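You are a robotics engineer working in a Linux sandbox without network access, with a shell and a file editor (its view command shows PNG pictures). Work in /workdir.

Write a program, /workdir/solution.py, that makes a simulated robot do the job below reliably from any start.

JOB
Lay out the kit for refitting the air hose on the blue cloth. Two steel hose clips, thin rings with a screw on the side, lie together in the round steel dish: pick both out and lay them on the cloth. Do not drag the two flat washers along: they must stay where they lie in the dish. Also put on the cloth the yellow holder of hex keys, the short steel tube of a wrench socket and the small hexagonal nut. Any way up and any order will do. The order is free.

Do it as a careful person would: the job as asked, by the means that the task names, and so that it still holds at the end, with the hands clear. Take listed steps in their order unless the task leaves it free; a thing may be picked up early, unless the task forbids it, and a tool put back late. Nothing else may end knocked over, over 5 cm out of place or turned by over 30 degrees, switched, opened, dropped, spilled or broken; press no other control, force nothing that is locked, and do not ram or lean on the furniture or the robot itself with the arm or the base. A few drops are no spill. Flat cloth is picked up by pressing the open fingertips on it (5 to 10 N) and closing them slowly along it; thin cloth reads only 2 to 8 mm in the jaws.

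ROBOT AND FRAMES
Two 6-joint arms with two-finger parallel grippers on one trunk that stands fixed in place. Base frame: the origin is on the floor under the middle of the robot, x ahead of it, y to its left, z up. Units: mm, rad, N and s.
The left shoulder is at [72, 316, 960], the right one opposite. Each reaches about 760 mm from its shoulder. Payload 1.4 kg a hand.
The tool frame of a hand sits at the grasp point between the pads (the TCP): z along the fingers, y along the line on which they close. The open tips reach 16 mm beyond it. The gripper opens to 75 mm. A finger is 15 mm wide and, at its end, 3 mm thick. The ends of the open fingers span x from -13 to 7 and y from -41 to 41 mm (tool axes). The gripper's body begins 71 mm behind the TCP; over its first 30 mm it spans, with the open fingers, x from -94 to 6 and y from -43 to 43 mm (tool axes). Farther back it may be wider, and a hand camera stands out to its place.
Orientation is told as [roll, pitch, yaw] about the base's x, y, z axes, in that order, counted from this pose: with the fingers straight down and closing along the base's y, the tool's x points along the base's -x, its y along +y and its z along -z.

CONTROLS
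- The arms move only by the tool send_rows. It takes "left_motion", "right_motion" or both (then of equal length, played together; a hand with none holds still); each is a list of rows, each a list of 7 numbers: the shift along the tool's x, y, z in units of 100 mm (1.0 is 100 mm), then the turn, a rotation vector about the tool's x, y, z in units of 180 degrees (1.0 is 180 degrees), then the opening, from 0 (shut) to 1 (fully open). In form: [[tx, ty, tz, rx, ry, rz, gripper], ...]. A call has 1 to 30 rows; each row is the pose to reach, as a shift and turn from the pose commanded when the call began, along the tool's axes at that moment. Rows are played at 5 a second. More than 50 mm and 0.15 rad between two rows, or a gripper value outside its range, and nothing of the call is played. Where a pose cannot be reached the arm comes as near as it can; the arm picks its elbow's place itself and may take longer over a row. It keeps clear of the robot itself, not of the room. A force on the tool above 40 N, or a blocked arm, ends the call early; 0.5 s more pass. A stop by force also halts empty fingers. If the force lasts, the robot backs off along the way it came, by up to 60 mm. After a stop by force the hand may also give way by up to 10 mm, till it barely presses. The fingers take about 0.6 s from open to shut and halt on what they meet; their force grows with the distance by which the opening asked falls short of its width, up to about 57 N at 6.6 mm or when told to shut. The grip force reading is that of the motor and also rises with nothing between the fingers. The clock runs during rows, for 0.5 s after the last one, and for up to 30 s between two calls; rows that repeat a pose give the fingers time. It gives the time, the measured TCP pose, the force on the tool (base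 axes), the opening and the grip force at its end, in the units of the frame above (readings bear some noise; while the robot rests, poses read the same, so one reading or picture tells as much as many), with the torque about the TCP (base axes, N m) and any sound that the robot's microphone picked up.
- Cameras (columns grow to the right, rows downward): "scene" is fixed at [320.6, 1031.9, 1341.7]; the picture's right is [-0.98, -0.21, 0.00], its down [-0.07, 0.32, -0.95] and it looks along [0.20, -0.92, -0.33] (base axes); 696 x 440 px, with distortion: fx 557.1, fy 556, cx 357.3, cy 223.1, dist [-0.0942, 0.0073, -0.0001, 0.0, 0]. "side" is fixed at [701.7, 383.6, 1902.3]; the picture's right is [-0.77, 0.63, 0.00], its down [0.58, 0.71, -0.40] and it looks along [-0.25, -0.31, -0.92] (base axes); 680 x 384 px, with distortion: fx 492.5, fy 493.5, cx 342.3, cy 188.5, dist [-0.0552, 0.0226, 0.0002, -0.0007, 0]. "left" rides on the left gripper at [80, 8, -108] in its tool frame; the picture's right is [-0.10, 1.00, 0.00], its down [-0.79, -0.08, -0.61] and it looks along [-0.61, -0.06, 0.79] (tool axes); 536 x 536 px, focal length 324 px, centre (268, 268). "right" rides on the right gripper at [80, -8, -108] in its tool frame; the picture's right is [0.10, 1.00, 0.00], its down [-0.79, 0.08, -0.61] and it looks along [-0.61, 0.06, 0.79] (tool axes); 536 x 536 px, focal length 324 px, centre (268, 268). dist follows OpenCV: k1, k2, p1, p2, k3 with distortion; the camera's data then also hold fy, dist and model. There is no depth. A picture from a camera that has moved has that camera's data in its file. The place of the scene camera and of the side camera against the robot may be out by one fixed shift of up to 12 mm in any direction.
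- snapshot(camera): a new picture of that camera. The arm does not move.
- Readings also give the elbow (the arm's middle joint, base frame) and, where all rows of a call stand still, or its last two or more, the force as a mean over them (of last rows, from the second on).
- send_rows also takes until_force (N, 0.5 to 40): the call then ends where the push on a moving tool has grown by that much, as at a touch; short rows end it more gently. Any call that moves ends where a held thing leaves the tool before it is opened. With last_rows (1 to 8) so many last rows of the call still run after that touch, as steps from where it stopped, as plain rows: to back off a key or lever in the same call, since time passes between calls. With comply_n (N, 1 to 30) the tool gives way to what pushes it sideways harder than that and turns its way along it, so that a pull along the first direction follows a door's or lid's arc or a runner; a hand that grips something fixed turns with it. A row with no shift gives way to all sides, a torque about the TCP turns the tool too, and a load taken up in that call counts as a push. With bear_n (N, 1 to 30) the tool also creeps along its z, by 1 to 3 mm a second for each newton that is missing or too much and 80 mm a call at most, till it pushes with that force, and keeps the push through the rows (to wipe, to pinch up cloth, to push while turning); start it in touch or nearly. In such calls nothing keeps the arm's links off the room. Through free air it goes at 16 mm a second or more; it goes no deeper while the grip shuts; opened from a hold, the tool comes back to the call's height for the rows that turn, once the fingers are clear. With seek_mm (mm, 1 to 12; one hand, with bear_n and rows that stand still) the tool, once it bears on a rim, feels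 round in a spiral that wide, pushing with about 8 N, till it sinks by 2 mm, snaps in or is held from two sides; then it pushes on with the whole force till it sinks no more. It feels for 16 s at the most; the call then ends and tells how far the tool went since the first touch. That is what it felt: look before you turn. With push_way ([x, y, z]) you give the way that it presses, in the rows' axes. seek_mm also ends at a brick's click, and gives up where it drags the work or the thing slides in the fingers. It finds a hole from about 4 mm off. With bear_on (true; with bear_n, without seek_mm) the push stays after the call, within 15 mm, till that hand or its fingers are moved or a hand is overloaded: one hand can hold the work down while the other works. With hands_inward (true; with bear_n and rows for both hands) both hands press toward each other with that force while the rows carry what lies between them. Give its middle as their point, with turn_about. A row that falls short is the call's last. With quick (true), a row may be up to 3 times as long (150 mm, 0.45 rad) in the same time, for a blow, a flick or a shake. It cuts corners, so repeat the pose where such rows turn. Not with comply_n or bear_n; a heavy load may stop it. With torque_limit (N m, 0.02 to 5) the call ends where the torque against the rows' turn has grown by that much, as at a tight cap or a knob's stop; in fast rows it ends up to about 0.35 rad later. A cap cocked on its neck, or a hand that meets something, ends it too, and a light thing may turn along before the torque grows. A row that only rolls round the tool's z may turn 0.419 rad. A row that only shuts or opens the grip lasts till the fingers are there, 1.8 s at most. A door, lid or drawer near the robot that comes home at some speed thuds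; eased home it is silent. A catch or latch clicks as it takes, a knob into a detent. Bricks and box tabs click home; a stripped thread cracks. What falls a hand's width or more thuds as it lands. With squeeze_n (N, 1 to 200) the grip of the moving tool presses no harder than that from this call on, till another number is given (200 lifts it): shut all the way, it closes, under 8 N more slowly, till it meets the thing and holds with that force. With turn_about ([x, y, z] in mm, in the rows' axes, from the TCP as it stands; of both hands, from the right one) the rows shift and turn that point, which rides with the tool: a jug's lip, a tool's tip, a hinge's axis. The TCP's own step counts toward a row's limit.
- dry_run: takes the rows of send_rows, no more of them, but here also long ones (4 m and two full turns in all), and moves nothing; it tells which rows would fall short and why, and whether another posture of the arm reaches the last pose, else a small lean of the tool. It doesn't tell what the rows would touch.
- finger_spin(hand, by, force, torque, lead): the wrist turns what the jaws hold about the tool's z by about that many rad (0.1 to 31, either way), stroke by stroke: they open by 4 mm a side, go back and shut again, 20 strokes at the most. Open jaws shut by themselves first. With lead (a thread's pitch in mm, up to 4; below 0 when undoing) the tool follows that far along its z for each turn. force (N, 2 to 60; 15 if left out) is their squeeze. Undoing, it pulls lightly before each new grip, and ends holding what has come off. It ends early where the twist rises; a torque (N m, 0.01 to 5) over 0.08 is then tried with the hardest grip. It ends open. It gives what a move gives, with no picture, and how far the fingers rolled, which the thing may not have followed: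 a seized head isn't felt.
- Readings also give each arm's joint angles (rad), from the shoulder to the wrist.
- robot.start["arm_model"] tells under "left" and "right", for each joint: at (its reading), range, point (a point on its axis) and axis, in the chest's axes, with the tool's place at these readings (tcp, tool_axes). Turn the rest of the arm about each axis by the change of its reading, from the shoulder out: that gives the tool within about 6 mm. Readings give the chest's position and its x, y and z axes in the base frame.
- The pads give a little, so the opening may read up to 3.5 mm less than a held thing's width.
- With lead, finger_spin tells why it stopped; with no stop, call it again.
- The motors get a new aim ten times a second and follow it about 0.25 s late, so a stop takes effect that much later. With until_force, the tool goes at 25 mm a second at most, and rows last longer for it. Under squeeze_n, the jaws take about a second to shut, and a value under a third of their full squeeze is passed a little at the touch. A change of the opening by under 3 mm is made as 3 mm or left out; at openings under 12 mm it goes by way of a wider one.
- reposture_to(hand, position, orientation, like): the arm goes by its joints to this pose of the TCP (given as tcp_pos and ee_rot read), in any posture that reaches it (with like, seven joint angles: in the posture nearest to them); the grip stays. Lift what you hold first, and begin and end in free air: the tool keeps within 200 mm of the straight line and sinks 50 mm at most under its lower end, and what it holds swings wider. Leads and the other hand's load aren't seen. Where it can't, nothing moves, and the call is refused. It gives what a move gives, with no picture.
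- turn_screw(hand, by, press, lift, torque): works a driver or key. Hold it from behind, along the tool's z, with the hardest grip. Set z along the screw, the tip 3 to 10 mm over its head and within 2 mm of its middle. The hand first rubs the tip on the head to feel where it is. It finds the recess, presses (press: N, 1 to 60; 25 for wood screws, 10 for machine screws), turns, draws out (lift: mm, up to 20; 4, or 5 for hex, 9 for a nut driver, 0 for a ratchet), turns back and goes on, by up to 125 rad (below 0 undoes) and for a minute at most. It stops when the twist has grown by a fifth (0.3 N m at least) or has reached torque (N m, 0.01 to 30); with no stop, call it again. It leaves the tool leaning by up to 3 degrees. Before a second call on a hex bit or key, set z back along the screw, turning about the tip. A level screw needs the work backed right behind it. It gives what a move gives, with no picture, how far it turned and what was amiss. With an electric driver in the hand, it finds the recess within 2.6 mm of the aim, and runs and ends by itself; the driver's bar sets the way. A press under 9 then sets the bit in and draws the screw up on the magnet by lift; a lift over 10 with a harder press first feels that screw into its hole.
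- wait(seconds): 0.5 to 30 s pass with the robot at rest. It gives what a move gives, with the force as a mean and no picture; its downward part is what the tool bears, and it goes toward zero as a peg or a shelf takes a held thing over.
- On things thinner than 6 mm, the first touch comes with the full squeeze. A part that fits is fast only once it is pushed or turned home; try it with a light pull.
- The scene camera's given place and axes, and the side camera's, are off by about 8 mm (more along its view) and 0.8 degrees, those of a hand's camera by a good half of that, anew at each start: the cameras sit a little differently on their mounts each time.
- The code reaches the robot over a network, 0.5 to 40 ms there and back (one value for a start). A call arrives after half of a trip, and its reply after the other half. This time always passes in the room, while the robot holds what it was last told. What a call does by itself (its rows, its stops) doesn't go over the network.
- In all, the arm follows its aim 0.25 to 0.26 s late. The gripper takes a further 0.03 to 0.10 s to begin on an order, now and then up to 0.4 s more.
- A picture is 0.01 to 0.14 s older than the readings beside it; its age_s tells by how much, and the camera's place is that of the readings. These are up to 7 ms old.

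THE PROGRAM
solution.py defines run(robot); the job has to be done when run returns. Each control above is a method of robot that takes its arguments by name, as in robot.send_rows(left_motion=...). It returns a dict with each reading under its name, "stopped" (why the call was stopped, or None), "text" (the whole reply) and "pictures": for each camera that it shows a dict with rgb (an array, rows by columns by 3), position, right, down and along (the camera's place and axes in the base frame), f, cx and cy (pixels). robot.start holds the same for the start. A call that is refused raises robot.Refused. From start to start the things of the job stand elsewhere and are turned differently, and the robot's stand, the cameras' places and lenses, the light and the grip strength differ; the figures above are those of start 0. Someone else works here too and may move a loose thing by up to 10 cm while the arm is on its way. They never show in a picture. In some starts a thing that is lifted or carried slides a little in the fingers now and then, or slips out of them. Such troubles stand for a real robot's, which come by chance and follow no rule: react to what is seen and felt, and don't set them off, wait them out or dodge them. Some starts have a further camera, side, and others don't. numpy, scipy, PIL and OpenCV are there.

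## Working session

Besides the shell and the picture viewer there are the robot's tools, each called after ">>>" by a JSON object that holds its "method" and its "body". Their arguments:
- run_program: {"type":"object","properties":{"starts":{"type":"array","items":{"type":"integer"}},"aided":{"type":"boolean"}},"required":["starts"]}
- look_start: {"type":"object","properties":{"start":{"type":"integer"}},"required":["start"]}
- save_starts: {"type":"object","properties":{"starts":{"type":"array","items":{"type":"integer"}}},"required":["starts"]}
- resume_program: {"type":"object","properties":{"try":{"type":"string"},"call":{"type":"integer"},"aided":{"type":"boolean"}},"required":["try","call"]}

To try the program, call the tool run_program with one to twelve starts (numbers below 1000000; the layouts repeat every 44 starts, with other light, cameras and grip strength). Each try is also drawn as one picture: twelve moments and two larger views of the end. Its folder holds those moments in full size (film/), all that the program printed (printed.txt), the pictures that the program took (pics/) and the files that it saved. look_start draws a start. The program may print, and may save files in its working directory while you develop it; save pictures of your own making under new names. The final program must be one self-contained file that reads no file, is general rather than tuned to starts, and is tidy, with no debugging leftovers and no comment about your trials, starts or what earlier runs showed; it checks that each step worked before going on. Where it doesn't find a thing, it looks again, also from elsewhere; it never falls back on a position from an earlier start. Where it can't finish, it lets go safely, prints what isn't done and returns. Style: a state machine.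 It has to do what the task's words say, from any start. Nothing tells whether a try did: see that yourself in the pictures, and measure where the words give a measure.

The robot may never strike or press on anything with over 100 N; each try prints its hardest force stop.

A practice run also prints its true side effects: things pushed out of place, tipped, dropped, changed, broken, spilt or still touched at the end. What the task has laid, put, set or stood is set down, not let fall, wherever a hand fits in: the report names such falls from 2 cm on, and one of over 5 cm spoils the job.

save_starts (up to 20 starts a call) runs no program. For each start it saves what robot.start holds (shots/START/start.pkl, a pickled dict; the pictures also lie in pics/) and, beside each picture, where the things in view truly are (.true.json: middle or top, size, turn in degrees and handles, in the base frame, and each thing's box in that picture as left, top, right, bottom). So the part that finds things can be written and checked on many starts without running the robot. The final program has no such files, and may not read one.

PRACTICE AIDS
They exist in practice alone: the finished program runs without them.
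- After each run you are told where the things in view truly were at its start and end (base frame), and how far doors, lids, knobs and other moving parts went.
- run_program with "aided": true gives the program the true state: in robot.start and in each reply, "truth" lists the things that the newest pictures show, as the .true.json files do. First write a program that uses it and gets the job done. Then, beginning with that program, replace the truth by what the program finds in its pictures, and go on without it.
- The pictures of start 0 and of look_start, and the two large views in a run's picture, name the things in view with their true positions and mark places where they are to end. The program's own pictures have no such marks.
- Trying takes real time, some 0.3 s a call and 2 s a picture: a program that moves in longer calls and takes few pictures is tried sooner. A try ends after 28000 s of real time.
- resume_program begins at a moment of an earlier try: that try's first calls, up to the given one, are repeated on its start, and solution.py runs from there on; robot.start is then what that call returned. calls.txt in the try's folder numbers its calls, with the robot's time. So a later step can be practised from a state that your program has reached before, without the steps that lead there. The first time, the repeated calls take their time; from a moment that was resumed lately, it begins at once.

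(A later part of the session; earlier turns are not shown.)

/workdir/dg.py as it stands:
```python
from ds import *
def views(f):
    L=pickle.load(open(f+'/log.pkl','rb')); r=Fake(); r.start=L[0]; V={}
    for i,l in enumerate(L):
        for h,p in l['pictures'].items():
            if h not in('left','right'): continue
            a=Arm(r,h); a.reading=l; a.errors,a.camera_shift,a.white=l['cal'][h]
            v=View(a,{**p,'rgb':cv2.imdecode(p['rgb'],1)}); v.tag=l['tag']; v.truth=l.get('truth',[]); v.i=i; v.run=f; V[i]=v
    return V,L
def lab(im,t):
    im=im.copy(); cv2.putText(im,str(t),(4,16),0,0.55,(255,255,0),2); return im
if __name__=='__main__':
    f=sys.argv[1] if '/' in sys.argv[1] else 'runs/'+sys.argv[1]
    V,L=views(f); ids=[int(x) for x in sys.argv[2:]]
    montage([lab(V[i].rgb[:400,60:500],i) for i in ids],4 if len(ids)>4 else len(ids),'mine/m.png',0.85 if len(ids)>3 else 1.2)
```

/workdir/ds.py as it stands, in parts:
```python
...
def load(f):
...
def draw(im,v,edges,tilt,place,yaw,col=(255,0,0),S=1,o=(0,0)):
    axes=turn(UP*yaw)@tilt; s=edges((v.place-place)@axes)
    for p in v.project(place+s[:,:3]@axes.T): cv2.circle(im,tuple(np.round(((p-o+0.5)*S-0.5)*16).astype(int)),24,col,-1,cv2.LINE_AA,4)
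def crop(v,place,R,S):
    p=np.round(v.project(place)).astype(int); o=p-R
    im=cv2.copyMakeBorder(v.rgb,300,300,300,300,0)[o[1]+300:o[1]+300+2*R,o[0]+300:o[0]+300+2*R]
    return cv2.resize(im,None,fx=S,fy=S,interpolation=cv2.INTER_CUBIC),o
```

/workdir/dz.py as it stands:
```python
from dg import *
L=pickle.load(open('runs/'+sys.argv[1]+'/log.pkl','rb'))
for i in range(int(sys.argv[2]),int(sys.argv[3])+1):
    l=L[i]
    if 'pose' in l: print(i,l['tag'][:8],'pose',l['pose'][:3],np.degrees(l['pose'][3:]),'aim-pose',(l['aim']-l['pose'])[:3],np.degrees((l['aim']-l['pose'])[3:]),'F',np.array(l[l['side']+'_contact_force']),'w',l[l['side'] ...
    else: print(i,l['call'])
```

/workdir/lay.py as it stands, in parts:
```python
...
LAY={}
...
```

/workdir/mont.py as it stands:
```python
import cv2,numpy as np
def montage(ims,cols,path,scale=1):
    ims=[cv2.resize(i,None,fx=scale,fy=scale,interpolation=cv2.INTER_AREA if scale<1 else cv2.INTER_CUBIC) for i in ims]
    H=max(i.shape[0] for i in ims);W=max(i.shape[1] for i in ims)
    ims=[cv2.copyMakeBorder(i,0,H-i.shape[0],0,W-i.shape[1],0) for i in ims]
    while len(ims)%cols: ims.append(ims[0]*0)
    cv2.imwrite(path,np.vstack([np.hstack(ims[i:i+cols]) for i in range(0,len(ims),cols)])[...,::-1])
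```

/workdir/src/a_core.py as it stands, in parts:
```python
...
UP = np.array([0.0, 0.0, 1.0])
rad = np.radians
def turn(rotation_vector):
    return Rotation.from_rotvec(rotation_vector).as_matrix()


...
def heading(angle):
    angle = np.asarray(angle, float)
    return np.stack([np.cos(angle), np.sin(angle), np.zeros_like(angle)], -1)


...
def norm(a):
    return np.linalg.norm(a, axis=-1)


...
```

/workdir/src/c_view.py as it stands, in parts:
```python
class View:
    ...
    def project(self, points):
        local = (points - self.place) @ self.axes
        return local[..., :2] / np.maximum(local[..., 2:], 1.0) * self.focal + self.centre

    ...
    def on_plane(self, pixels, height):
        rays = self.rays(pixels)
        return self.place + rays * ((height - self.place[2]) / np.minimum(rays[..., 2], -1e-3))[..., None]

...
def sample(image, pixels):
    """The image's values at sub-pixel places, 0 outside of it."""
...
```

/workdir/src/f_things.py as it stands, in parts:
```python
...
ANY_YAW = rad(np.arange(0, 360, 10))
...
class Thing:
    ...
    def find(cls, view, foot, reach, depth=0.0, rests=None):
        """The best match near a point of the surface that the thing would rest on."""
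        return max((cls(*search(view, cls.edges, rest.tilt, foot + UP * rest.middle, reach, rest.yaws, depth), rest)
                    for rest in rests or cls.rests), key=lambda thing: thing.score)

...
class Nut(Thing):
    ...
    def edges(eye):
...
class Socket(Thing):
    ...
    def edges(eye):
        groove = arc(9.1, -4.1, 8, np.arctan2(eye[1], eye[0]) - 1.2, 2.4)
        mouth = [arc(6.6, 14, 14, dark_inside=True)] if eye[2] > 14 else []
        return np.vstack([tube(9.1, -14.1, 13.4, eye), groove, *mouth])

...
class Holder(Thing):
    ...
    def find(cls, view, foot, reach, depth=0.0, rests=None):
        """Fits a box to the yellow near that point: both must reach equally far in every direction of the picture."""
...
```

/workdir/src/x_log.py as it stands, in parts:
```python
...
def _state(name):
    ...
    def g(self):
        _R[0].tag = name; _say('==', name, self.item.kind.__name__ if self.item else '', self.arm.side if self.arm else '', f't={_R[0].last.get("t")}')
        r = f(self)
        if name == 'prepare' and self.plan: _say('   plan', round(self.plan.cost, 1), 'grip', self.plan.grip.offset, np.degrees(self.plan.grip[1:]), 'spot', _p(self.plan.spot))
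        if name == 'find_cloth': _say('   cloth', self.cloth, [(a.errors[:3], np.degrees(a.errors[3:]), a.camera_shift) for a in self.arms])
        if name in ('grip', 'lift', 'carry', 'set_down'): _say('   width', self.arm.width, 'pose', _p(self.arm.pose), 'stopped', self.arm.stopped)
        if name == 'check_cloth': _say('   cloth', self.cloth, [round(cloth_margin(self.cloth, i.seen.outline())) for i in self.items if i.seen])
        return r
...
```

View /workdir/mine/m.png

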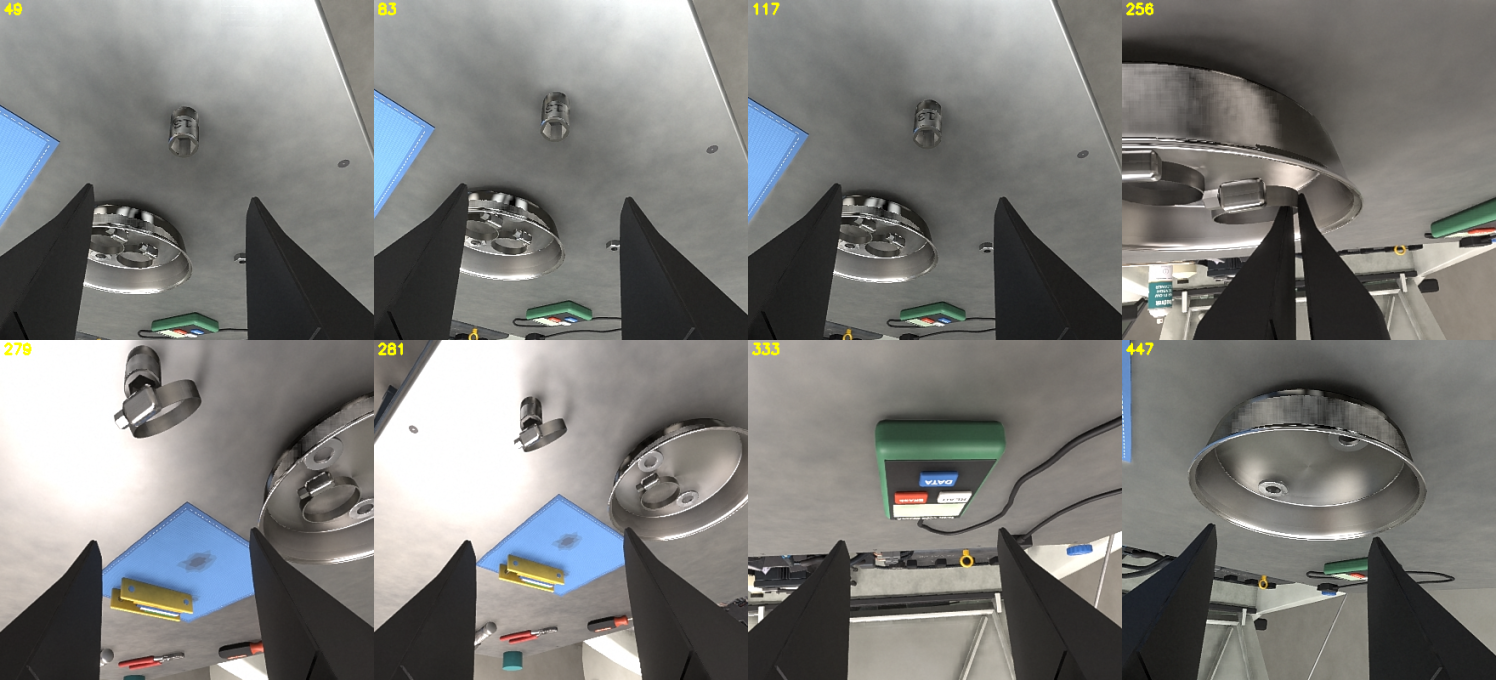

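View /workdir/runs/012_start25/film.png

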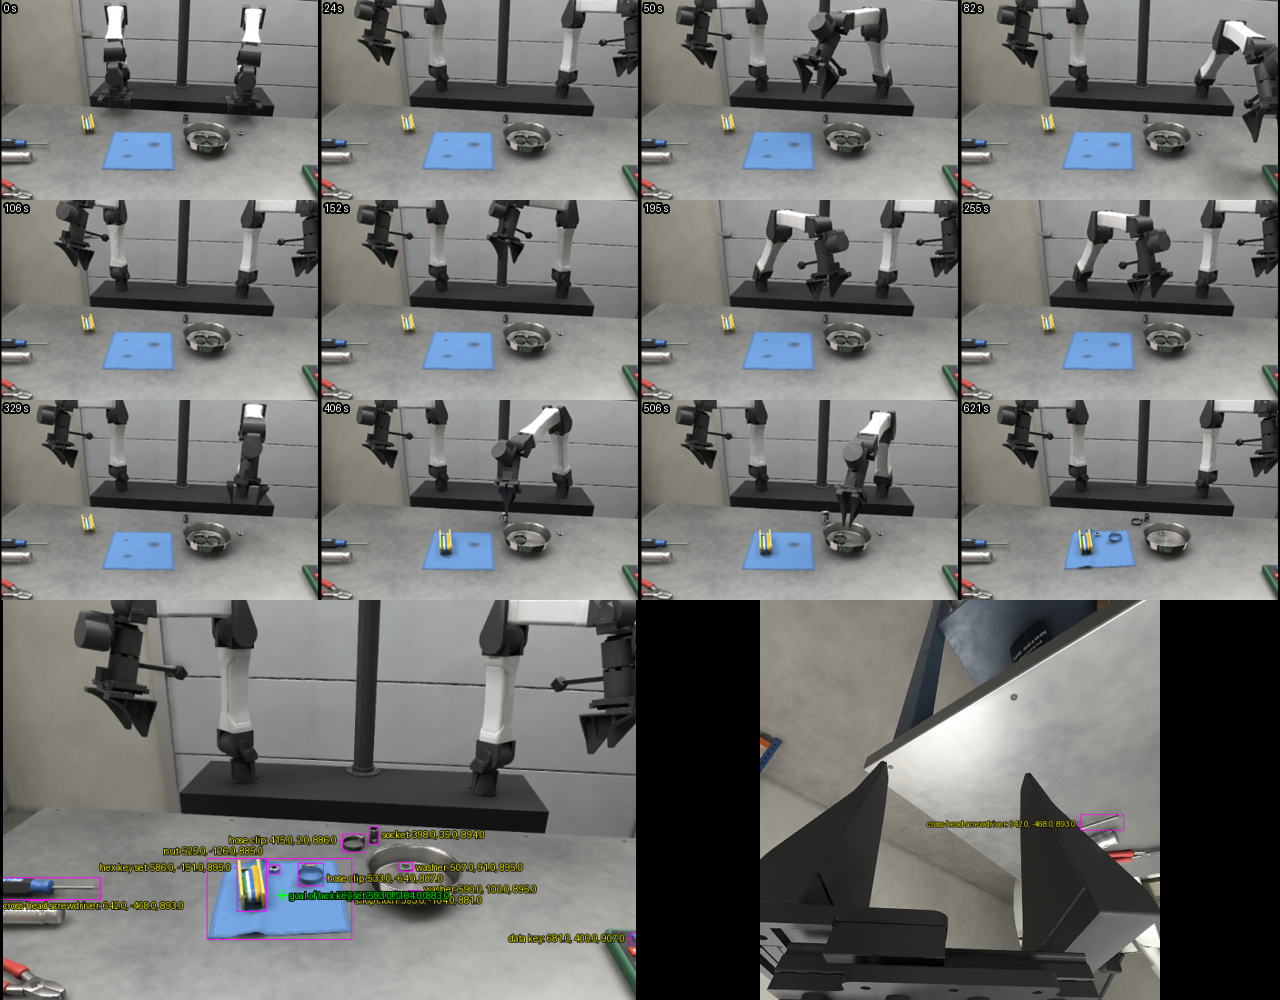

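```bash
cd /workdir; python3 dz.py 012_start25 425 441 | cut -c1-170; echo; python3 dz.py 012_start25 359 377 | cut -c1-170
```

```text
425 carry pose [ 537.5 -117.6  923.3] [-41.1  47.3  -0.1] aim-pose [ 0.2 -1.5 -3.3] [-0.2 -0.3  0.1] F [-7.5  6.9 -2.9] w 15.0 
426 set_down pose [ 538.2 -119.2  922.4] [-41.1  47.7  -0.1] aim-pose [-0.5 -0.7 -8.4] [-0.2 -0.7  0.1] F [-0.2  0.   1.6] w 15.0 
427 set_down pose [ 537.1 -118.4  914.7] [-41.1  47.3  -0.1] aim-pose [ 0.7 -1.5 -6.7] [-0.2 -0.3  0.1] F [-2.6  2.4  1.6] w 15.0 
428 set_down pose [ 537.4 -118.6  909.1] [-41.1  47.3  -0.1] aim-pose [ 0.7 -1.7 -7.1] [-0.1 -0.3  0.1] F [-7.1  6.2 -0.5] w 15.0 
429 set_down pose [ 538.3 -120.   904.8] [-41.1  47.7  -0.1] aim-pose [-0.1 -0.7 -8.8] [-0.2 -0.7  0.1] F [ 6.7 -5.5  2. ] w 15.0 
430 set_down pose [ 537.2 -119.   897. ] [-41.1  47.4  -0.1] aim-pose [ 0.7 -1.  -7. ] [-0.2 -0.4  0.1] F [ 1.3 -0.7  1.2] w 15.0 
431 set_down pose [ 537.9 -119.4  894.6] [-41.1  47.4  -0.1] aim-pose [ 0.2 -0.7 -8.7] [-0.2 -0.4  0.1] F [ 0.5 -0.5  0.3] w 15.0 
432 set_down pose [ 538.8 -119.8  892.2] [-41.1  47.5  -0.1] aim-pose [-0.8 -0.  -9.7] [-0.2 -0.5  0.1] F [ 1.1 -1.6  2.2] w 15.0 
433 set_down pose [ 537.5 -119.4  887.6] [-41.1  47.4  -0.1] aim-pose [-0.2  0.  -7.6] [-0.1 -0.4  0.1] F [-0.4  0.1  2.1] w 15.0 
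434 set_down pose [ 537.9 -119.8  886.8] [-41.1  47.5  -0.1] aim-pose [-0.5  0.7 -9.4] [-0.2 -0.5  0.1] F [0.2 0.3 1.5] w 15.0 
435 set_down pose [ 537.9 -119.3  883.9] [-41.1  47.4  -0.1] aim-pose [-0.7  0.6 -8.9] [-0.2 -0.4  0.1] F [ 0.9 -0.3  2. ] w 15.0 
436 set_down pose [ 539.6 -121.1  883.6] [-41.2  48.2  -0.1] aim-pose [ -2.6   2.5 -11.2] [-0.1 -1.2  0.1] F [ 3.5 -2.3  2.4] w 15.0 
437 set_down pose [ 539.4 -121.4  883.6] [-41.2  48.2  -0.1] aim-pose [-2.4  2.8 -8.4] [-0.1 -1.2  0.1] F [-1.2  0.8 -0.1] w 15.0 
438 let_go pose [ 539.8 -121.   883.6] [-41.2  48.2  -0.1] aim-pose [-2.8  2.5 -8.4] [-0.  -1.2  0.1] F [-2.4  3.4 -0.5] w 41.9 
439 let_go pose [ 536.9 -118.   914.7] [-41.3  46.7  -0.1] aim-pose [ 0.2 -0.6  4.9] [-0.   0.3  0.1] F [-3.6  3.8 -1.2] w 42.1 
440 let_go pose [505.6 -90.2 957.4] [-41.2  46.9  -0. ] aim-pose [-1.5  0.5  3.1] [-0.   0.1  0. ] F [ 5.  -4.3  0.9] w 42.1 
441 check_cl pose [521.3 -41.3 968.5] [-36.6  42.8   0. ] aim-pose [ 1.2  1.3 12.6] [ 0.3  1.2 -0. ] F [ 0.3  0.3 -2.6] w 75.0 

359 carry pose [556.2 -34.1 927.6] [-19.3  41.   -0.1] aim-pose [ 1.7 -0.9 -2.4] [0.4 0.  0.1] F [-6.7  5.9 -1.8] w 1.9 
360 set_down pose [558.1 -35.6 927.5] [-19.4  41.4  -0.3] aim-pose [ 0.8  0.  -8.3] [ 0.5 -0.4  0.3] F [-0.8  0.6  2.1] w 1.8 
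361 set_down pose [557.9 -35.  919.1] [-19.3  41.1  -0.2] aim-pose [ 1.  -0.5 -5.9] [ 0.4 -0.1  0.2] F [ 2.1 -1.3  2.2] w 1.8 
362 set_down pose [557.4 -35.4 911.5] [-19.4  41.   -0.1] aim-pose [ 1.5 -0.1 -4.3] [0.5 0.  0.1] F [ 1.6 -0.8  0.8] w 1.8 
363 set_down pose [558.1 -35.  906. ] [-19.3  41.   -0.1] aim-pose [ 1.1 -0.2 -4.8] [ 0.3 -0.   0.1] F [-4.1  3.6  1.7] w 1.8 
364 set_down pose [558.8 -35.9 901.9] [-19.3  41.3  -0.2] aim-pose [ 0.3  0.6 -6.7] [ 0.4 -0.3  0.2] F [ 6.5 -4.2  2.9] w 1.8 
365 set_down pose [557.4 -35.  893.4] [-19.4  41.   -0.1] aim-pose [ 1.1  0.3 -4. ] [0.5 0.  0.1] F [ 1.6 -0.9  1.4] w 1.8 
366 set_down pose [557.5 -35.3 891.5] [-19.3  41.1  -0.1] aim-pose [ 1.3  0.6 -5.1] [ 0.3 -0.1  0.1] F [ 1.8 -1.   0.9] w 1.8 
367 set_down pose [558.  -34.9 888.8] [-19.3  41.1  -0.2] aim-pose [ 1.1  0.4 -4.9] [ 0.4 -0.1  0.2] F [ 0.9 -1.5  1.6] w 1.8 
368 set_down pose [558.3 -34.6 886.5] [-19.2  41.1  -0.2] aim-pose [ 0.7  0.1 -5.1] [ 0.3 -0.1  0.2] F [ 1.7 -2.1  2.7] w 1.8 
369 set_down pose [557.8 -35.2 884.9] [-19.3  41.1  -0.1] aim-pose [ 1.   0.4 -6. ] [ 0.3 -0.1  0.1] F [ 0.8 -0.1  2.2] w 1.8 
370 set_down pose [558.  -35.6 882.7] [-19.2  41.3  -0.2] aim-pose [ 0.8  0.9 -6.3] [ 0.3 -0.3  0.2] F [ 0.2 -0.1  1.1] w 1.8 
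371 set_down pose [559.1 -36.  882. ] [-19.3  41.5  -0.2] aim-pose [-0.3  1.7 -8. ] [ 0.3 -0.5  0.2] F [ 1.5 -0.8  2.4] w 1.8 
372 set_down pose [561.4 -38.  882. ] [-19.3  42.4  -0.5] aim-pose [ -3.3   4.3 -10.6] [ 0.3 -1.4  0.5] F [ 5.  -4.3  2.5] w 1.8 
373 set_down pose [561.4 -37.9 882.3] [-19.3  42.4  -0.5] aim-pose [-3.3  4.2 -5.3] [ 0.3 -1.4  0.5] F [ 2.4 -1.8  1.4] w 1.8 
374 let_go pose [561.7 -37.5 882.2] [-19.3  42.4  -0.5] aim-pose [-3.6  3.8 -5.2] [ 0.3 -1.4  0.5] F [ 2.  -2.7  0.9] w 16.6 
375 let_go pose [557.5 -34.3 915.7] [-19.3  40.8  -0. ] aim-pose [0.6 0.6 2.6] [0.4 0.2 0.1] F [-4.5  3.8 -1.5] w 16.8 
376 let_go pose [523.8 -22.7 959.2] [-19.6  41.   -0.1] aim-pose [-3.   1.8  4.3] [0.6 0.  0.1] F [ 4.5 -3.5  1.4] w 16.8 
377 check_cl pose [519.3 -39.6 969.6] [-36.3  42.5   0.1] aim-pose [ 2.1  0.6 11.5] [-0.   1.5 -0.1] F [ 4.2 -3.4  0.4] w 74.6 
```

```bash
cd /workdir; grep -v "== choose\|sightings Washer" runs/012_start24/trace.txt | cut -c1-170 | sed -n 1,400p | grep -n "Socket\|plan\|STOP" | head -70
```

```text
18:[47] == search Socket right t=69.7
19:[47]    sightings Socket s0.64 [390.  -64.3 880. ] y0; Socket s0.45 [293.6 526.2 880. ] y0; Socket s0.48 [654.4 662.2 880. ] y0; Socket s0.35 [ 281.4 -382.6  880. ] y0
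20:[47] == search Socket right t=69.7
21:[49]    recognise False Socket s0.42 [389.7 -63.9 880. ] y0
22:[49] == search Socket right t=73.4
23:[52]    recognise False Socket s0.19 [615.8 658.9 880. ] y0
24:[52] == search Socket left t=80.2
25:[54]    recognise False Socket s0.28 [284.1 525.4 880. ] y0
26:[54] == search Socket left t=83.0
27:[79]    sightings Socket s0.63 [386.6 -69.1 880. ] y289 LYING; Socket s0.59 [ 701.1 -523.9  880. ] y150 LYING; Socket s0.47 [724.5 667.9 880. ] y240 LYING; Socket s0.56 [
28:[79] == search Socket right t=112.1
29:[81]    recognise False Socket s0.42 [389.5 -64.8 880. ] y0
30:[81] == search Socket right t=127.7
31:[83]    recognise False Socket s0.43 [ 694.1 -532.4  880. ] y109 LYING
32:[83] == search Socket right t=132.0
33:[86]    recognise True Socket s0.44 [807.3 681.  880. ] y201 LYING
40:[91]    plan 3.0 grip [-0.  0.  0.] [280.5  26.   10. ] spot [ 577.8 -258.5  882.     4.6   26.     0. ]
65:[128]    plan 9.0 grip [-6.5 17.9  0. ] [20. 38.  0.] spot [ 558.6 -139.4  882.    17.9   38.     0. ]
92:[172]    plan 6.2 grip [-3.3 18.8  0. ] [10. 35.  0.] spot [ 622.9 -177.2  882.    12.3   35.     0. ]
119:[214]    plan 13.2 grip [0. 0. 0.] [345.  47.   0.] spot [ 510.5 -134.5  882.   -28.9   47.     0. ]
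```

```bash
cd /workdir; cat ds.py | head -60; cat lay.py | head -30; python3 - <<'E'
from lay import *
import numpy as np
print(type(LAY), len(LAY)); k=list(LAY)[0]; print(k, str(LAY[k])[:900])
E
```

```text
import pickle,glob,sys,os
for f in ['a_core','b_arm','c_view','d_cloth','e_shapes','f_things','g_plan','h_job']:
    if os.path.exists(f'src/{f}.py'): exec(open(f'src/{f}.py').read())
from mont import montage
np.set_printoptions(precision=1,suppress=True,linewidth=200)
class Fake: pass
def load(f):
    L=pickle.load(open(f+'/log.pkl','rb')); r=Fake(); r.start=L[0]
    A={h:Arm(r,h) for h in('left','right')}; V=[]; T=[]
    for i,l in enumerate(L):
        for h,p in l['pictures'].items():
            if h not in A: continue
            A[h].reading=l; v=View(A[h],{**p,'rgb':cv2.imdecode(p['rgb'],1)}); v.tag=l['tag']; v.truth=l.get('truth',[]); v.i=i; v.run=f; V.append(v)
        if l['tag']=='until4':
            h='left' if 'left_motion' in l['kw'] else 'right'; A[h].reading=l; T.append((h,A[h].read_pose()))
    return A,V,T,L
RUNS=sorted(glob.glob('runs/00[67]_*'))
def prep(f):
    A,V,T,L=load(f)
    for h in A:
        vs=[v for v in V if v.arm.side==h and v.tag=='survey']
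        t,s=find_fingertips(vs); A[h].camera_shift=camera_shift(vs[0],t); A[h].white=white_point(vs)
    for v in V: v.locate()
    return A,V,T,L
def cal(f):
    A,V,T,L=prep(f); c=calibrate(list(A.values()),[v for v in V if v.tag in('survey','cloth')])
    for v in V: v.locate()
    return A,V,L,c
def draw(im,v,edges,tilt,place,yaw,col=(255,0,0),S=1,o=(0,0)):
    axes=turn(UP*yaw)@tilt; s=edges((v.place-place)@axes)
    for p in v.project(place+s[:,:3]@axes.T): cv2.circle(im,tuple(np.round(((p-o+0.5)*S-0.5)*16).astype(int)),24,col,-1,cv2.LINE_AA,4)
def crop(v,place,R,S):
    p=np.round(v.project(place)).astype(int); o=p-R
    im=cv2.copyMakeBorder(v.rgb,300,300,300,300,0)[o[1]+300:o[1]+300+2*R,o[0]+300:o[0]+300+2*R]
    return cv2.resize(im,None,fx=S,fy=S,interpolation=cv2.INTER_CUBIC),o
from ds import *
import json
LAY={}
for n in range(60):
    for p in glob.glob(f'shots/{n}/**/*.true.json',recursive=True):
        J=json.load(open(p)); J=J['things'] if isinstance(J,dict) else J
        for t in J: LAY.setdefault(n%44,{}).setdefault(t['name'],t)
START=pickle.load(open('shots/0/start.pkl','rb'))
<class 'dict'> 42
0 {'hose clip': {'name': 'hose clip', 'centre': [550.0, 280.0, 900.0], 'size': [42.0, 49.0, 12.0], 'yaw': -90.0, 'tilt': 0, 'foot_top_z': [894.0, 906.0], 'box': [356, 292, 379, 318]}, 'shop cloth': {'name': 'shop cloth', 'centre': [600.0, 100.0, 881.0], 'corners': [[710.0, 11.0, 883.0], [689.0, 210.0, 881.0], [491.0, 188.0, 881.0], [513.0, -9.0, 881.0]], 'top_z': 883.0, 'own_corners': [[491.0, 188.0, 881.0], [513.0, -9.0, 881.0], [710.0, 11.0, 883.0], [689.0, 210.0, 881.0]], 'lies_open': 1.0, 'box': [228, 196, 360, 324]}, 'nut': {'name': 'nut', 'centre': [379.0, 223.0, 884.0], 'size': [19.0, 16.0, 8.0], 'yaw': -162.0, 'tilt': 0, 'foot_top_z': [880.0, 888.0],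 'box': [405, 232, 415, 240]}, 'socket': {'name': 'socket', 'centre': [403.0, 153.0, 894.0], 'size': [19.0, 18.0, 28.0], 'yaw': 52.0, 'tilt': 0, 'foot_top_z': [880.0, 908.0], 'box': [376, 211, 385, 223]}, 'hex key set': {'name': 'hex ke
```

```bash
cd /workdir; cat > t33.py <<'E'
from lay import *
import matplotlib
E
python3 -c "import matplotlib" 2>&1; cat > t33.py <<'E'
from lay import *
im=np.full((800,1500,3),255,np.uint8)
def P(c): return (int(750-c[1]),int(950-c[0]))
col={'nut':(255,0,0),'socket':(0,160,0),'hex key set':(200,160,0),'shop cloth':(0,0,255),'hose clip':(255,0,255)}
names={}
for n,l in LAY.items():
    for k,t in l.items():
        if 'centre' not in t: continue
        names.setdefault(k,[]).append(t['centre'])
        if k in col: cv2.circle(im,P(t['centre']),4,col[k],-1)
        elif k not in('washer',) and 'size' in t:
            s=t['size']; b=cv2.boxPoints(((t['centre'][0],t['centre'][1]),(s[0],s[1]),t.get('yaw',0)))
            cv2.polylines(im,[np.array([P(p) for p in b])],True,(120,120,120),1)
for y in (316,-316): cv2.circle(im,P((72,y)),600,(0,200,200),1)
cv2.imwrite('mine/m.png',cv2.resize(im[:,:,::-1],None,fx=0.8,fy=0.8,interpolation=cv2.INTER_AREA))
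for k,c in names.items(): c=np.array(c); print(k,len(c),c.min(0),c.max(0))
E
python3 t33.py
```

```text
Traceback (most recent call last):
  File "<string>", line 1, in <module>
    import matplotlib
ModuleNotFoundError: No module named 'matplotlib'
hose clip 42 [ 550. -120.  900.] [600. 380. 900.]
shop cloth 42 [ 600. -300.  881.] [650. 200. 881.]
nut 42 [ 337. -134.  884.] [516. 520. 884.]
socket 42 [ 341. -324.  894.] [476. 223. 894.]
hex key set 42 [ 405. -541.  894.] [702.  38. 894.]
washer 42 [ 590. -100.  895.] [640. 400. 895.]
cross-head screwdriver 14 [ 642. -468.  893.] [ 692. -168.  893.]
lid 13 [ 530. -420.  537.] [ 580. -120.  537.]
steel parts dish 42 [ 550. -100.  901.] [600. 400. 901.]
torch 11 [ 720. -380.  902.] [ 720. -180.  902.]
data key 33 [681. 200. 907.] [681. 600. 907.]
fault code reader 27 [723. 200. 891.] [723. 400. 891.]
erase key 29 [711. 183. 907.] [711. 583. 907.]
read key 26 [711. 217. 907.] [711. 617. 907.]
```

View /workdir/mine/m.png

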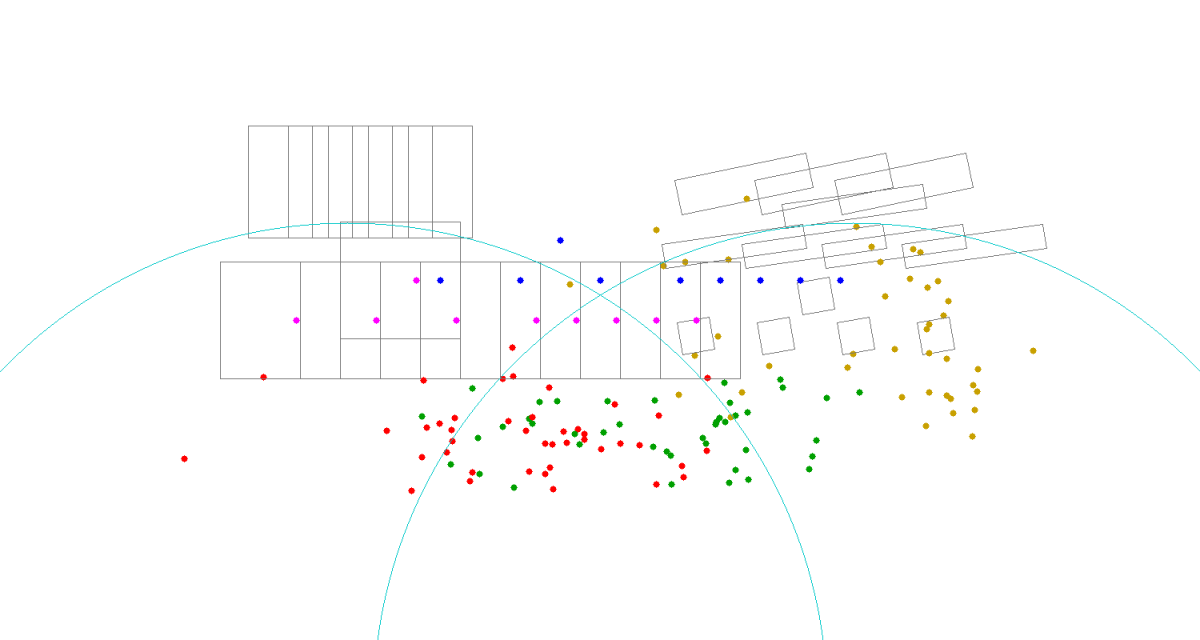

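```bash
cd /workdir; cat > t34.py <<'E'
from dg import *
ims=[]
for f,ids in (('runs/012_start25',[49,83,117]),('runs/012_start24',[49,81]),('runs/012_start0',None),('runs/012_start2',None),('runs/012_start4',None),('runs/012_start11',None)):
    V,L=views(f)
    c=0
    for i,v in V.items():
        t=[t for t in v.truth if t['name']=='socket']
        if not t or (ids and i not in ids) or (not ids and v.tag not in('search','prepare')): continue
        p=np.array(t[0]['centre'],float)
        if norm(p-v.place)>260 or norm(v.project(p)-[268,150])>70: continue
        s=Socket.find(v,p-UP*14,22,rests=Socket.rests[:1])
        im,o=crop(v,s.place,36,4); im2=im.copy(); draw(im2,v,Socket.edges,s.rest.tilt,s.place,s.yaw,S=4,o=o)
        ims.append(np.vstack([lab(im,f'{f[10:]} {i} {v.arm.side[0]} {s.score:.2f}'),im2])); c+=1
        if not ids and c>=1: break
montage(ims,5,'mine/m.png',0.9)
E
python3 t34.py
```

```text
(no output)
```

View /workdir/mine/m.png

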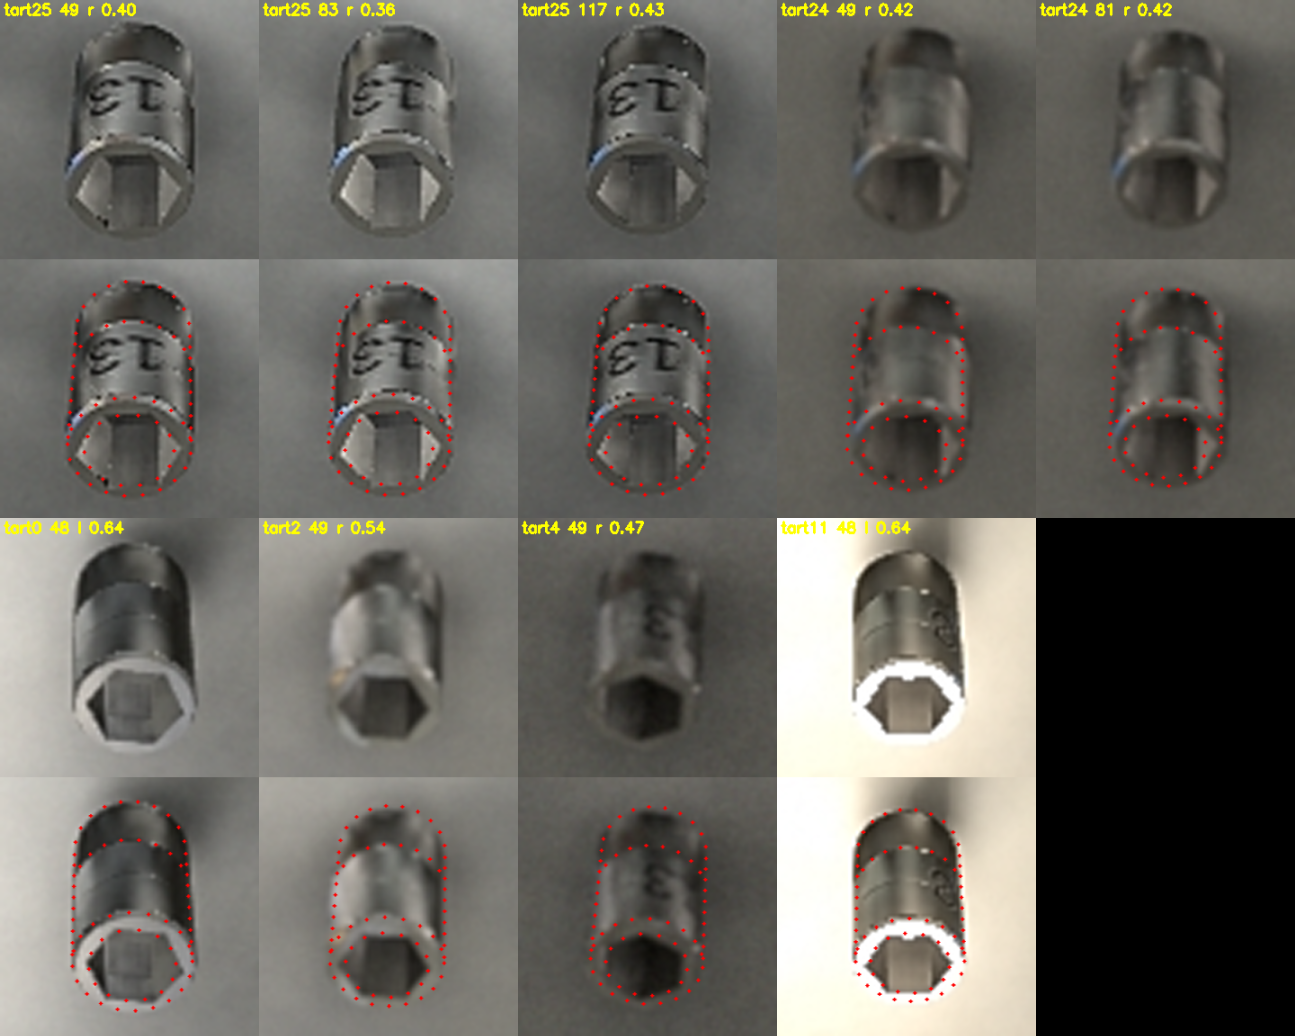

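```bash
cd /workdir; nproc; cat > t35.py <<'E'
from dg import *
import sys
from multiprocessing import Pool
NAME={'Socket':'socket','Nut':'nut','Clip':'hose clip'}
def feats(v,t):
    axes=turn(UP*t.yaw)@t.rest.tilt
    px=v.project(t.place+t.edges((v.place-t.place)@axes)[:,:3]@axes.T)
    if isinstance(t,Clip): px=v.project(t.place+heading(ANY_YAW)*29)
    mid=px.mean(0); ways=heading(rad(np.arange(0,360,6)))[:,:2]
    ring=px[(px@ways.T).argmax(0)]
    st=np.abs(v.slope)**2; st=(st/(st+4)).astype(np.float32)
    out=[]
    for d in (5,10):
        out.append(sample(st,ring+ways*d).mean())
    inner=(mid+(ring-mid)*np.array([0.3,0.55,0.8])[:,None,None]).reshape(-1,2)
    rgb=sample((v.rgb/v.arm.white).astype(np.float32),inner).mean(0)
    out.append((rgb.max()-rgb.min())/(rgb.mean()+20))
    out.append(sample(v.busy,v.project(t.place+heading(ANY_YAW)*(t.radius+22))).mean())
    out.append(sample(st,inner).mean())
    return out
def work(f):
    V,L=views(f); R=[]
    for i,v in V.items():
        if v.tag not in('search','prepare','check_cloth'): continue
        if i>38 and V.get(i-2) is not None and v.tag=='search' and len(V)>70 and i%3: continue
        for K in (Socket,Nut,Clip):
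            for px in v.spots:
                if norm(px-[268,150])>90: continue
                foot=np.r_[v.on_plane(px,880+K.rests[0].middle)[:2],880]
                if foot[0]<280 or min(norm((foot-[72,y,0])[:2]) for y in(316,-316))>700: continue
                near=[(norm((np.array(t['centre'])-foot)[:2]),t['name']) for t in v.truth if 'centre' in t and t['name']!='shop cloth']
                if any(n=='steel parts dish' and d<110 or n=='hex key set' and d<75 for d,n in near): continue
                for rest in K.rests:
                    t=K.find(v,foot,K.reach,rests=[rest])
                    if t.score<0.28: continue
                    near=sorted((norm((np.array(u['centre'])-t.place)[:2]),u['name']) for u in v.truth if 'centre' in u and u['name'] in NAME.values())
                    lbl='other' if not near or near[0][0]>40 else ('TRUE' if near[0][1]==NAME[K.__name__] and near[0][0]<14 and rest is K.rests[0] else 'is '+near[0][1])
                    R.append((K.__name__,rest is K.rests[0],lbl,f,i,t.place,norm(t.place-v.place),t.score,*feats(v,t)))
    return R
if __name__=='__main__':
    R=sum(Pool(6).map(work,sorted(sum((glob.glob('runs/'+a) for a in sys.argv[1:]),[]))),[])
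    pickle.dump(R,open('mine/feat.pkl','wb')); print(len(R))
E
time python3 t35.py '012_*'
cat > t36.py <<'E'
import pickle,numpy as np
np.set_printoptions(precision=2,suppress=True,linewidth=200)
R=pickle.load(open('mine/feat.pkl','rb'))
best={}
for r in R:
    k=(r[0],r[1],r[2],r[3],r[4])
    if k not in best or r[7]>best[k][7]: best[k]=r
G={}
for r in best.values(): G.setdefault(r[:3],[]).append(r[7:])
print('score iso5 iso10 colour busy inner')
for k in sorted(G):
    a=np.array(G[k]); print(k,len(a),'min',a.min(0),'med',np.median(a,0),'max',a.max(0))
E
python3 t36.py
```

```text
2
1342
score iso5 iso10 colour busy inner
('Clip', True, 'TRUE') 39 min [0.31 0.05 0.03 0.44 0.04 0.25] med [0.67 0.12 0.1  0.51 0.15 0.35] max [0.74 0.21 0.18 0.57 0.27 0.45]
('Clip', True, 'is hose clip') 7 min [0.36 0.06 0.06 0.49 0.05 0.2 ] med [0.65 0.1  0.07 0.55 0.1  0.35] max [0.68 0.33 0.29 0.56 0.19 0.39]
('Clip', True, 'other') 30 min [0.28 0.09 0.06 0.   0.05 0.15] med [0.37 0.38 0.3  0.09 0.3  0.57] max [0.66 0.76 0.72 0.73 0.6  0.85]
('Nut', False, 'is hose clip') 42 min [0.28 0.1  0.14 0.01 0.11 0.11] med [0.36 0.25 0.21 0.57 0.22 0.34] max [0.49 0.59 0.48 0.62 0.32 0.59]
('Nut', False, 'is nut') 36 min [0.34 0.12 0.04 0.01 0.02 0.26] med [0.41 0.19 0.18 0.05 0.09 0.56] max [0.49 0.38 0.35 0.3  0.23 0.78]
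('Nut', False, 'is socket') 26 min [0.33 0.15 0.17 0.   0.03 0.17] med [0.47 0.36 0.31 0.02 0.15 0.58] max [0.67 0.48 0.42 0.61 0.23 0.84]
('Nut', False, 'other') 67 min [0.28 0.01 0.01 0.01 0.02 0.13] med [0.5  0.25 0.19 0.15 0.16 0.38] max [0.7  0.7  0.54 0.69 0.51 0.85]
('Nut', True, 'TRUE') 35 min [0.45 0.06 0.02 0.01 0.01 0.57] med [0.58 0.17 0.08 0.03 0.08 0.72] max [0.68 0.25 0.28 0.21 0.21 0.89]
('Nut', True, 'is hose clip') 32 min [0.28 0.19 0.16 0.01 0.09 0.28] med [0.3  0.32 0.26 0.39 0.2  0.4 ] max [0.37 0.61 0.51 0.64 0.29 0.52]
('Nut', True, 'is nut') 5 min [0.37 0.06 0.01 0.04 0.07 0.55] med [0.39 0.26 0.15 0.05 0.13 0.62] max [0.58 0.34 0.2  0.22 0.16 0.71]
('Nut', True, 'is socket') 24 min [0.31 0.23 0.12 0.   0.02 0.49] med [0.39 0.34 0.2  0.01 0.13 0.61] max [0.51 0.52 0.31 0.05 0.25 0.77]
('Nut', True, 'other') 41 min [0.28 0.01 0.01 0.   0.01 0.16] med [0.31 0.3  0.22 0.14 0.24 0.48] max [0.55 0.61 0.57 0.71 0.51 0.86]
('Socket', False, 'is hose clip') 40 min [0.29 0.2  0.12 0.01 0.03 0.19] med [0.34 0.34 0.27 0.55 0.15 0.27] max [0.39 0.58 0.49 0.61 0.27 0.64]
('Socket', False, 'is nut') 21 min [0.28 0.   0.   0.01 0.01 0.24] med [0.31 0.09 0.05 0.03 0.09 0.52] max [0.36 0.48 0.32 0.49 0.2  0.74]
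('Socket', False, 'is socket') 24 min [0.31 0.03 0.02 0.   0.02 0.39] med [0.36 0.12 0.06 0.02 0.15 0.64] max [0.51 0.44 0.3  0.04 0.23 0.75]
('Socket', False, 'other') 50 min [0.28 0.07 0.01 0.   0.01 0.03] med [0.35 0.3  0.23 0.06 0.18 0.24] max [0.59 0.54 0.53 0.59 0.47 0.74]
('Socket', True, 'TRUE') 26 min [0.32 0.08 0.04 0.   0.02 0.32] med [0.46 0.12 0.06 0.03 0.16 0.62] max [0.71 0.35 0.33 0.35 0.21 0.79]
('Socket', True, 'is hose clip') 11 min [0.28 0.25 0.13 0.02 0.02 0.34] med [0.29 0.31 0.2  0.42 0.17 0.43] max [0.37 0.54 0.44 0.47 0.27 0.52]
('Socket', True, 'is nut') 2 min [0.28 0.2  0.04 0.02 0.03 0.34] med [0.28 0.23 0.09 0.02 0.06 0.35] max [0.28 0.26 0.15 0.02 0.09 0.35]
('Socket', True, 'is socket') 3 min [0.4  0.1  0.07 0.01 0.08 0.47] med [0.41 0.11 0.08 0.03 0.17 0.52] max [0.43 0.2  0.14 0.04 0.17 0.56]
('Socket', True, 'other') 16 min [0.28 0.15 0.11 0.02 0.13 0.06] med [0.3  0.22 0.18 0.09 0.21 0.17] max [0.47 0.53 0.61 0.54 0.41 0.7 ]
real	1m7.671s
user	2m5.548s
sys	0m3.090s
```

```bash
cd /workdir; cat > t37.py <<'E'
from dg import *
R=pickle.load(open('mine/feat.pkl','rb'))
best={}
def comb(r): return r[7]-0.5*r[9]
for r in R:
    k=(r[0],r[1],r[2],r[3],r[4])
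    if k not in best or comb(r)>comb(best[k]): best[k]=r
ims=[];VV={}
for K,up,n in (('Nut',False,8),('Nut',True,4),('Socket',False,4),('Socket',True,2),('Clip',True,6)):
    rs=sorted([r for r in best.values() if r[:3]==(K,up,'other')],key=lambda r:-comb(r))
    seen=[];c=0
    for r in rs:
        if any(norm(r[5]-s)<12 for s in seen): continue
        seen.append(r[5])
        if r[3] not in VV: VV[r[3]]=views(r[3])[0]
        im,o=crop(VV[r[3]][r[4]],r[5],45,2)
        im=lab(im,f'{K[:3]}{"" if up else "L"} {r[7]:.2f} {r[9]:.2f}'); cv2.putText(im,f'c{r[10]:.2f} in{r[12]:.2f}',(4,172),0,0.5,(255,255,0),2); ims.append(im); c+=1
        if c>=n: break
montage(ims,8,'mine/m.png',1)
for K in ('Nut','Socket','Clip'):
    print(K,np.round(sorted(comb(r) for r in best.values() if r[:3]==(K,True,'TRUE'))[:8],2).tolist())
E
python3 t37.py
```

```text
Nut [0.44, 0.47, 0.48, 0.48, 0.48, 0.49, 0.49, 0.5]
Socket [0.29, 0.29, 0.35, 0.36, 0.36, 0.37, 0.38, 0.39]
Clip [0.28, 0.45, 0.51, 0.54, 0.55, 0.57, 0.57, 0.57]
```

View /workdir/mine/m.png

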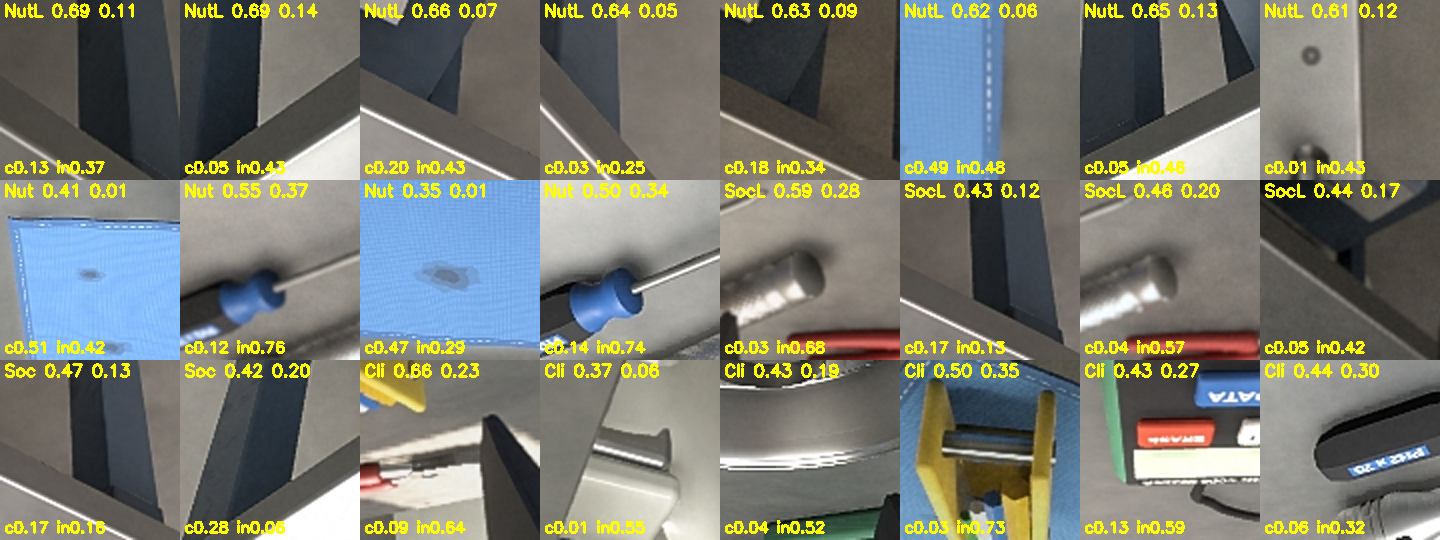

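```bash
cd /workdir; python3 - <<'E'
s=open('t35.py').read()
s=s.replace("    return out\n","""    samples=t.edges((v.place-t.place)@axes); points=samples[:,:3]@axes.T; ahead=points+0.1*samples[:,3:6]@axes.T
    n=(v.project(t.place+ahead)-v.project(t.place+points))@[1j,-1]; n/=np.abs(n)+1e-9
    w=np.where(samples[:,6:]>0,np.c_[0*n,n],np.c_[n**2,0*n])
    P=v.project(t.place+points); a=(sample(v.edges(0.7),P)*w.view(float)).sum(1); cl=sample(v.clear,P)
    th=rad(np.arange(0,180,15)); W=(np.real(n[None]*np.exp(-1j*th[:,None]))**4)
    out.append(((W*a).sum(1)/np.maximum((W*cl).sum(1),0.7*W.sum(1))).min())
    return out
""")
open('t35.py','w').write(s)
E
python3 t35.py '012_*'; cat > t36.py <<'E'
import pickle,numpy as np,sys
np.set_printoptions(precision=2,suppress=True,linewidth=200)
R=pickle.load(open('mine/feat.pkl','rb'))
for nm,comb in (('score',lambda r:r[7]),('iso',lambda r:r[13]),('mean',lambda r:(r[13]+r[7])/2),('mean-.5ring',lambda r:(r[13]+r[7])/2-0.5*r[9]),('mean-.5busy',lambda r:(r[13]+r[7])/2-0.5*r[11])):
    print(nm)
    for K in ('Nut','Socket','Clip'):
        best={}
        for r in R:
            k=r[:5]
            if r[0]==K and r[6]<330 and(k not in best or comb(r)>best[k]): best[k]=comb(r)
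        g=lambda up,l:np.sort([v for k,v in best.items() if k[1]==up and k[2]==l])
        print('  ',K,'true',g(True,'TRUE')[:6],'false up',g(True,'other')[::-1][:4],'lying',g(False,'other')[::-1][:4])
E
python3 t36.py
```

```text
1342
score
   Nut true [0.45 0.5  0.54 0.54 0.54 0.55] false up [0.43 0.41 0.38 0.37] lying [0.7  0.69 0.68 0.68]
   Socket true [0.32 0.38 0.39 0.4  0.42 0.42] false up [0.47 0.44 0.42 0.33] lying [0.43 0.43 0.43 0.42]
   Clip true [0.31 0.47 0.59 0.6  0.6  0.61] false up [0.51 0.43 0.39 0.31] lying []
iso
   Nut true [0.35 0.39 0.39 0.4  0.41 0.43] false up [0.29 0.26 0.25 0.24] lying [0.4  0.35 0.35 0.34]
   Socket true [0.24 0.29 0.29 0.31 0.31 0.33] false up [0.19 0.17 0.17 0.15] lying [0.32 0.3  0.29 0.27]
   Clip true [0.12 0.33 0.44 0.44 0.47 0.47] false up [0.27 0.25 0.24 0.12] lying []
mean
   Nut true [0.43 0.44 0.46 0.46 0.49 0.5 ] false up [0.32 0.29 0.29 0.29] lying [0.44 0.44 0.4  0.37]
   Socket true [0.28 0.34 0.35 0.36 0.37 0.37] false up [0.32 0.27 0.25 0.24] lying [0.36 0.35 0.34 0.33]
   Clip true [0.22 0.4  0.51 0.52 0.55 0.55] false up [0.35 0.32 0.27 0.26] lying []
mean-.5ring
   Nut true [0.37 0.4  0.41 0.41 0.42 0.43] false up [0.27 0.25 0.23 0.22] lying [0.34 0.34 0.31 0.31]
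   Socket true [0.21 0.25 0.3  0.32 0.34 0.34] false up [0.25 0.21 0.18 0.16] lying [0.29 0.28 0.26 0.25]
   Clip true [0.18 0.38 0.44 0.45 0.5  0.51] false up [0.21 0.19 0.19 0.14] lying []
mean-.5busy
   Nut true [0.4  0.41 0.41 0.42 0.44 0.45] false up [0.27 0.21 0.2  0.2 ] lying [0.34 0.34 0.32 0.31]
   Socket true [0.2  0.26 0.27 0.27 0.28 0.29] false up [0.22 0.17 0.16 0.16] lying [0.31 0.28 0.27 0.26]
   Clip true [0.19 0.31 0.41 0.44 0.48 0.48] false up [0.19 0.16 0.15 0.15] lying []
```

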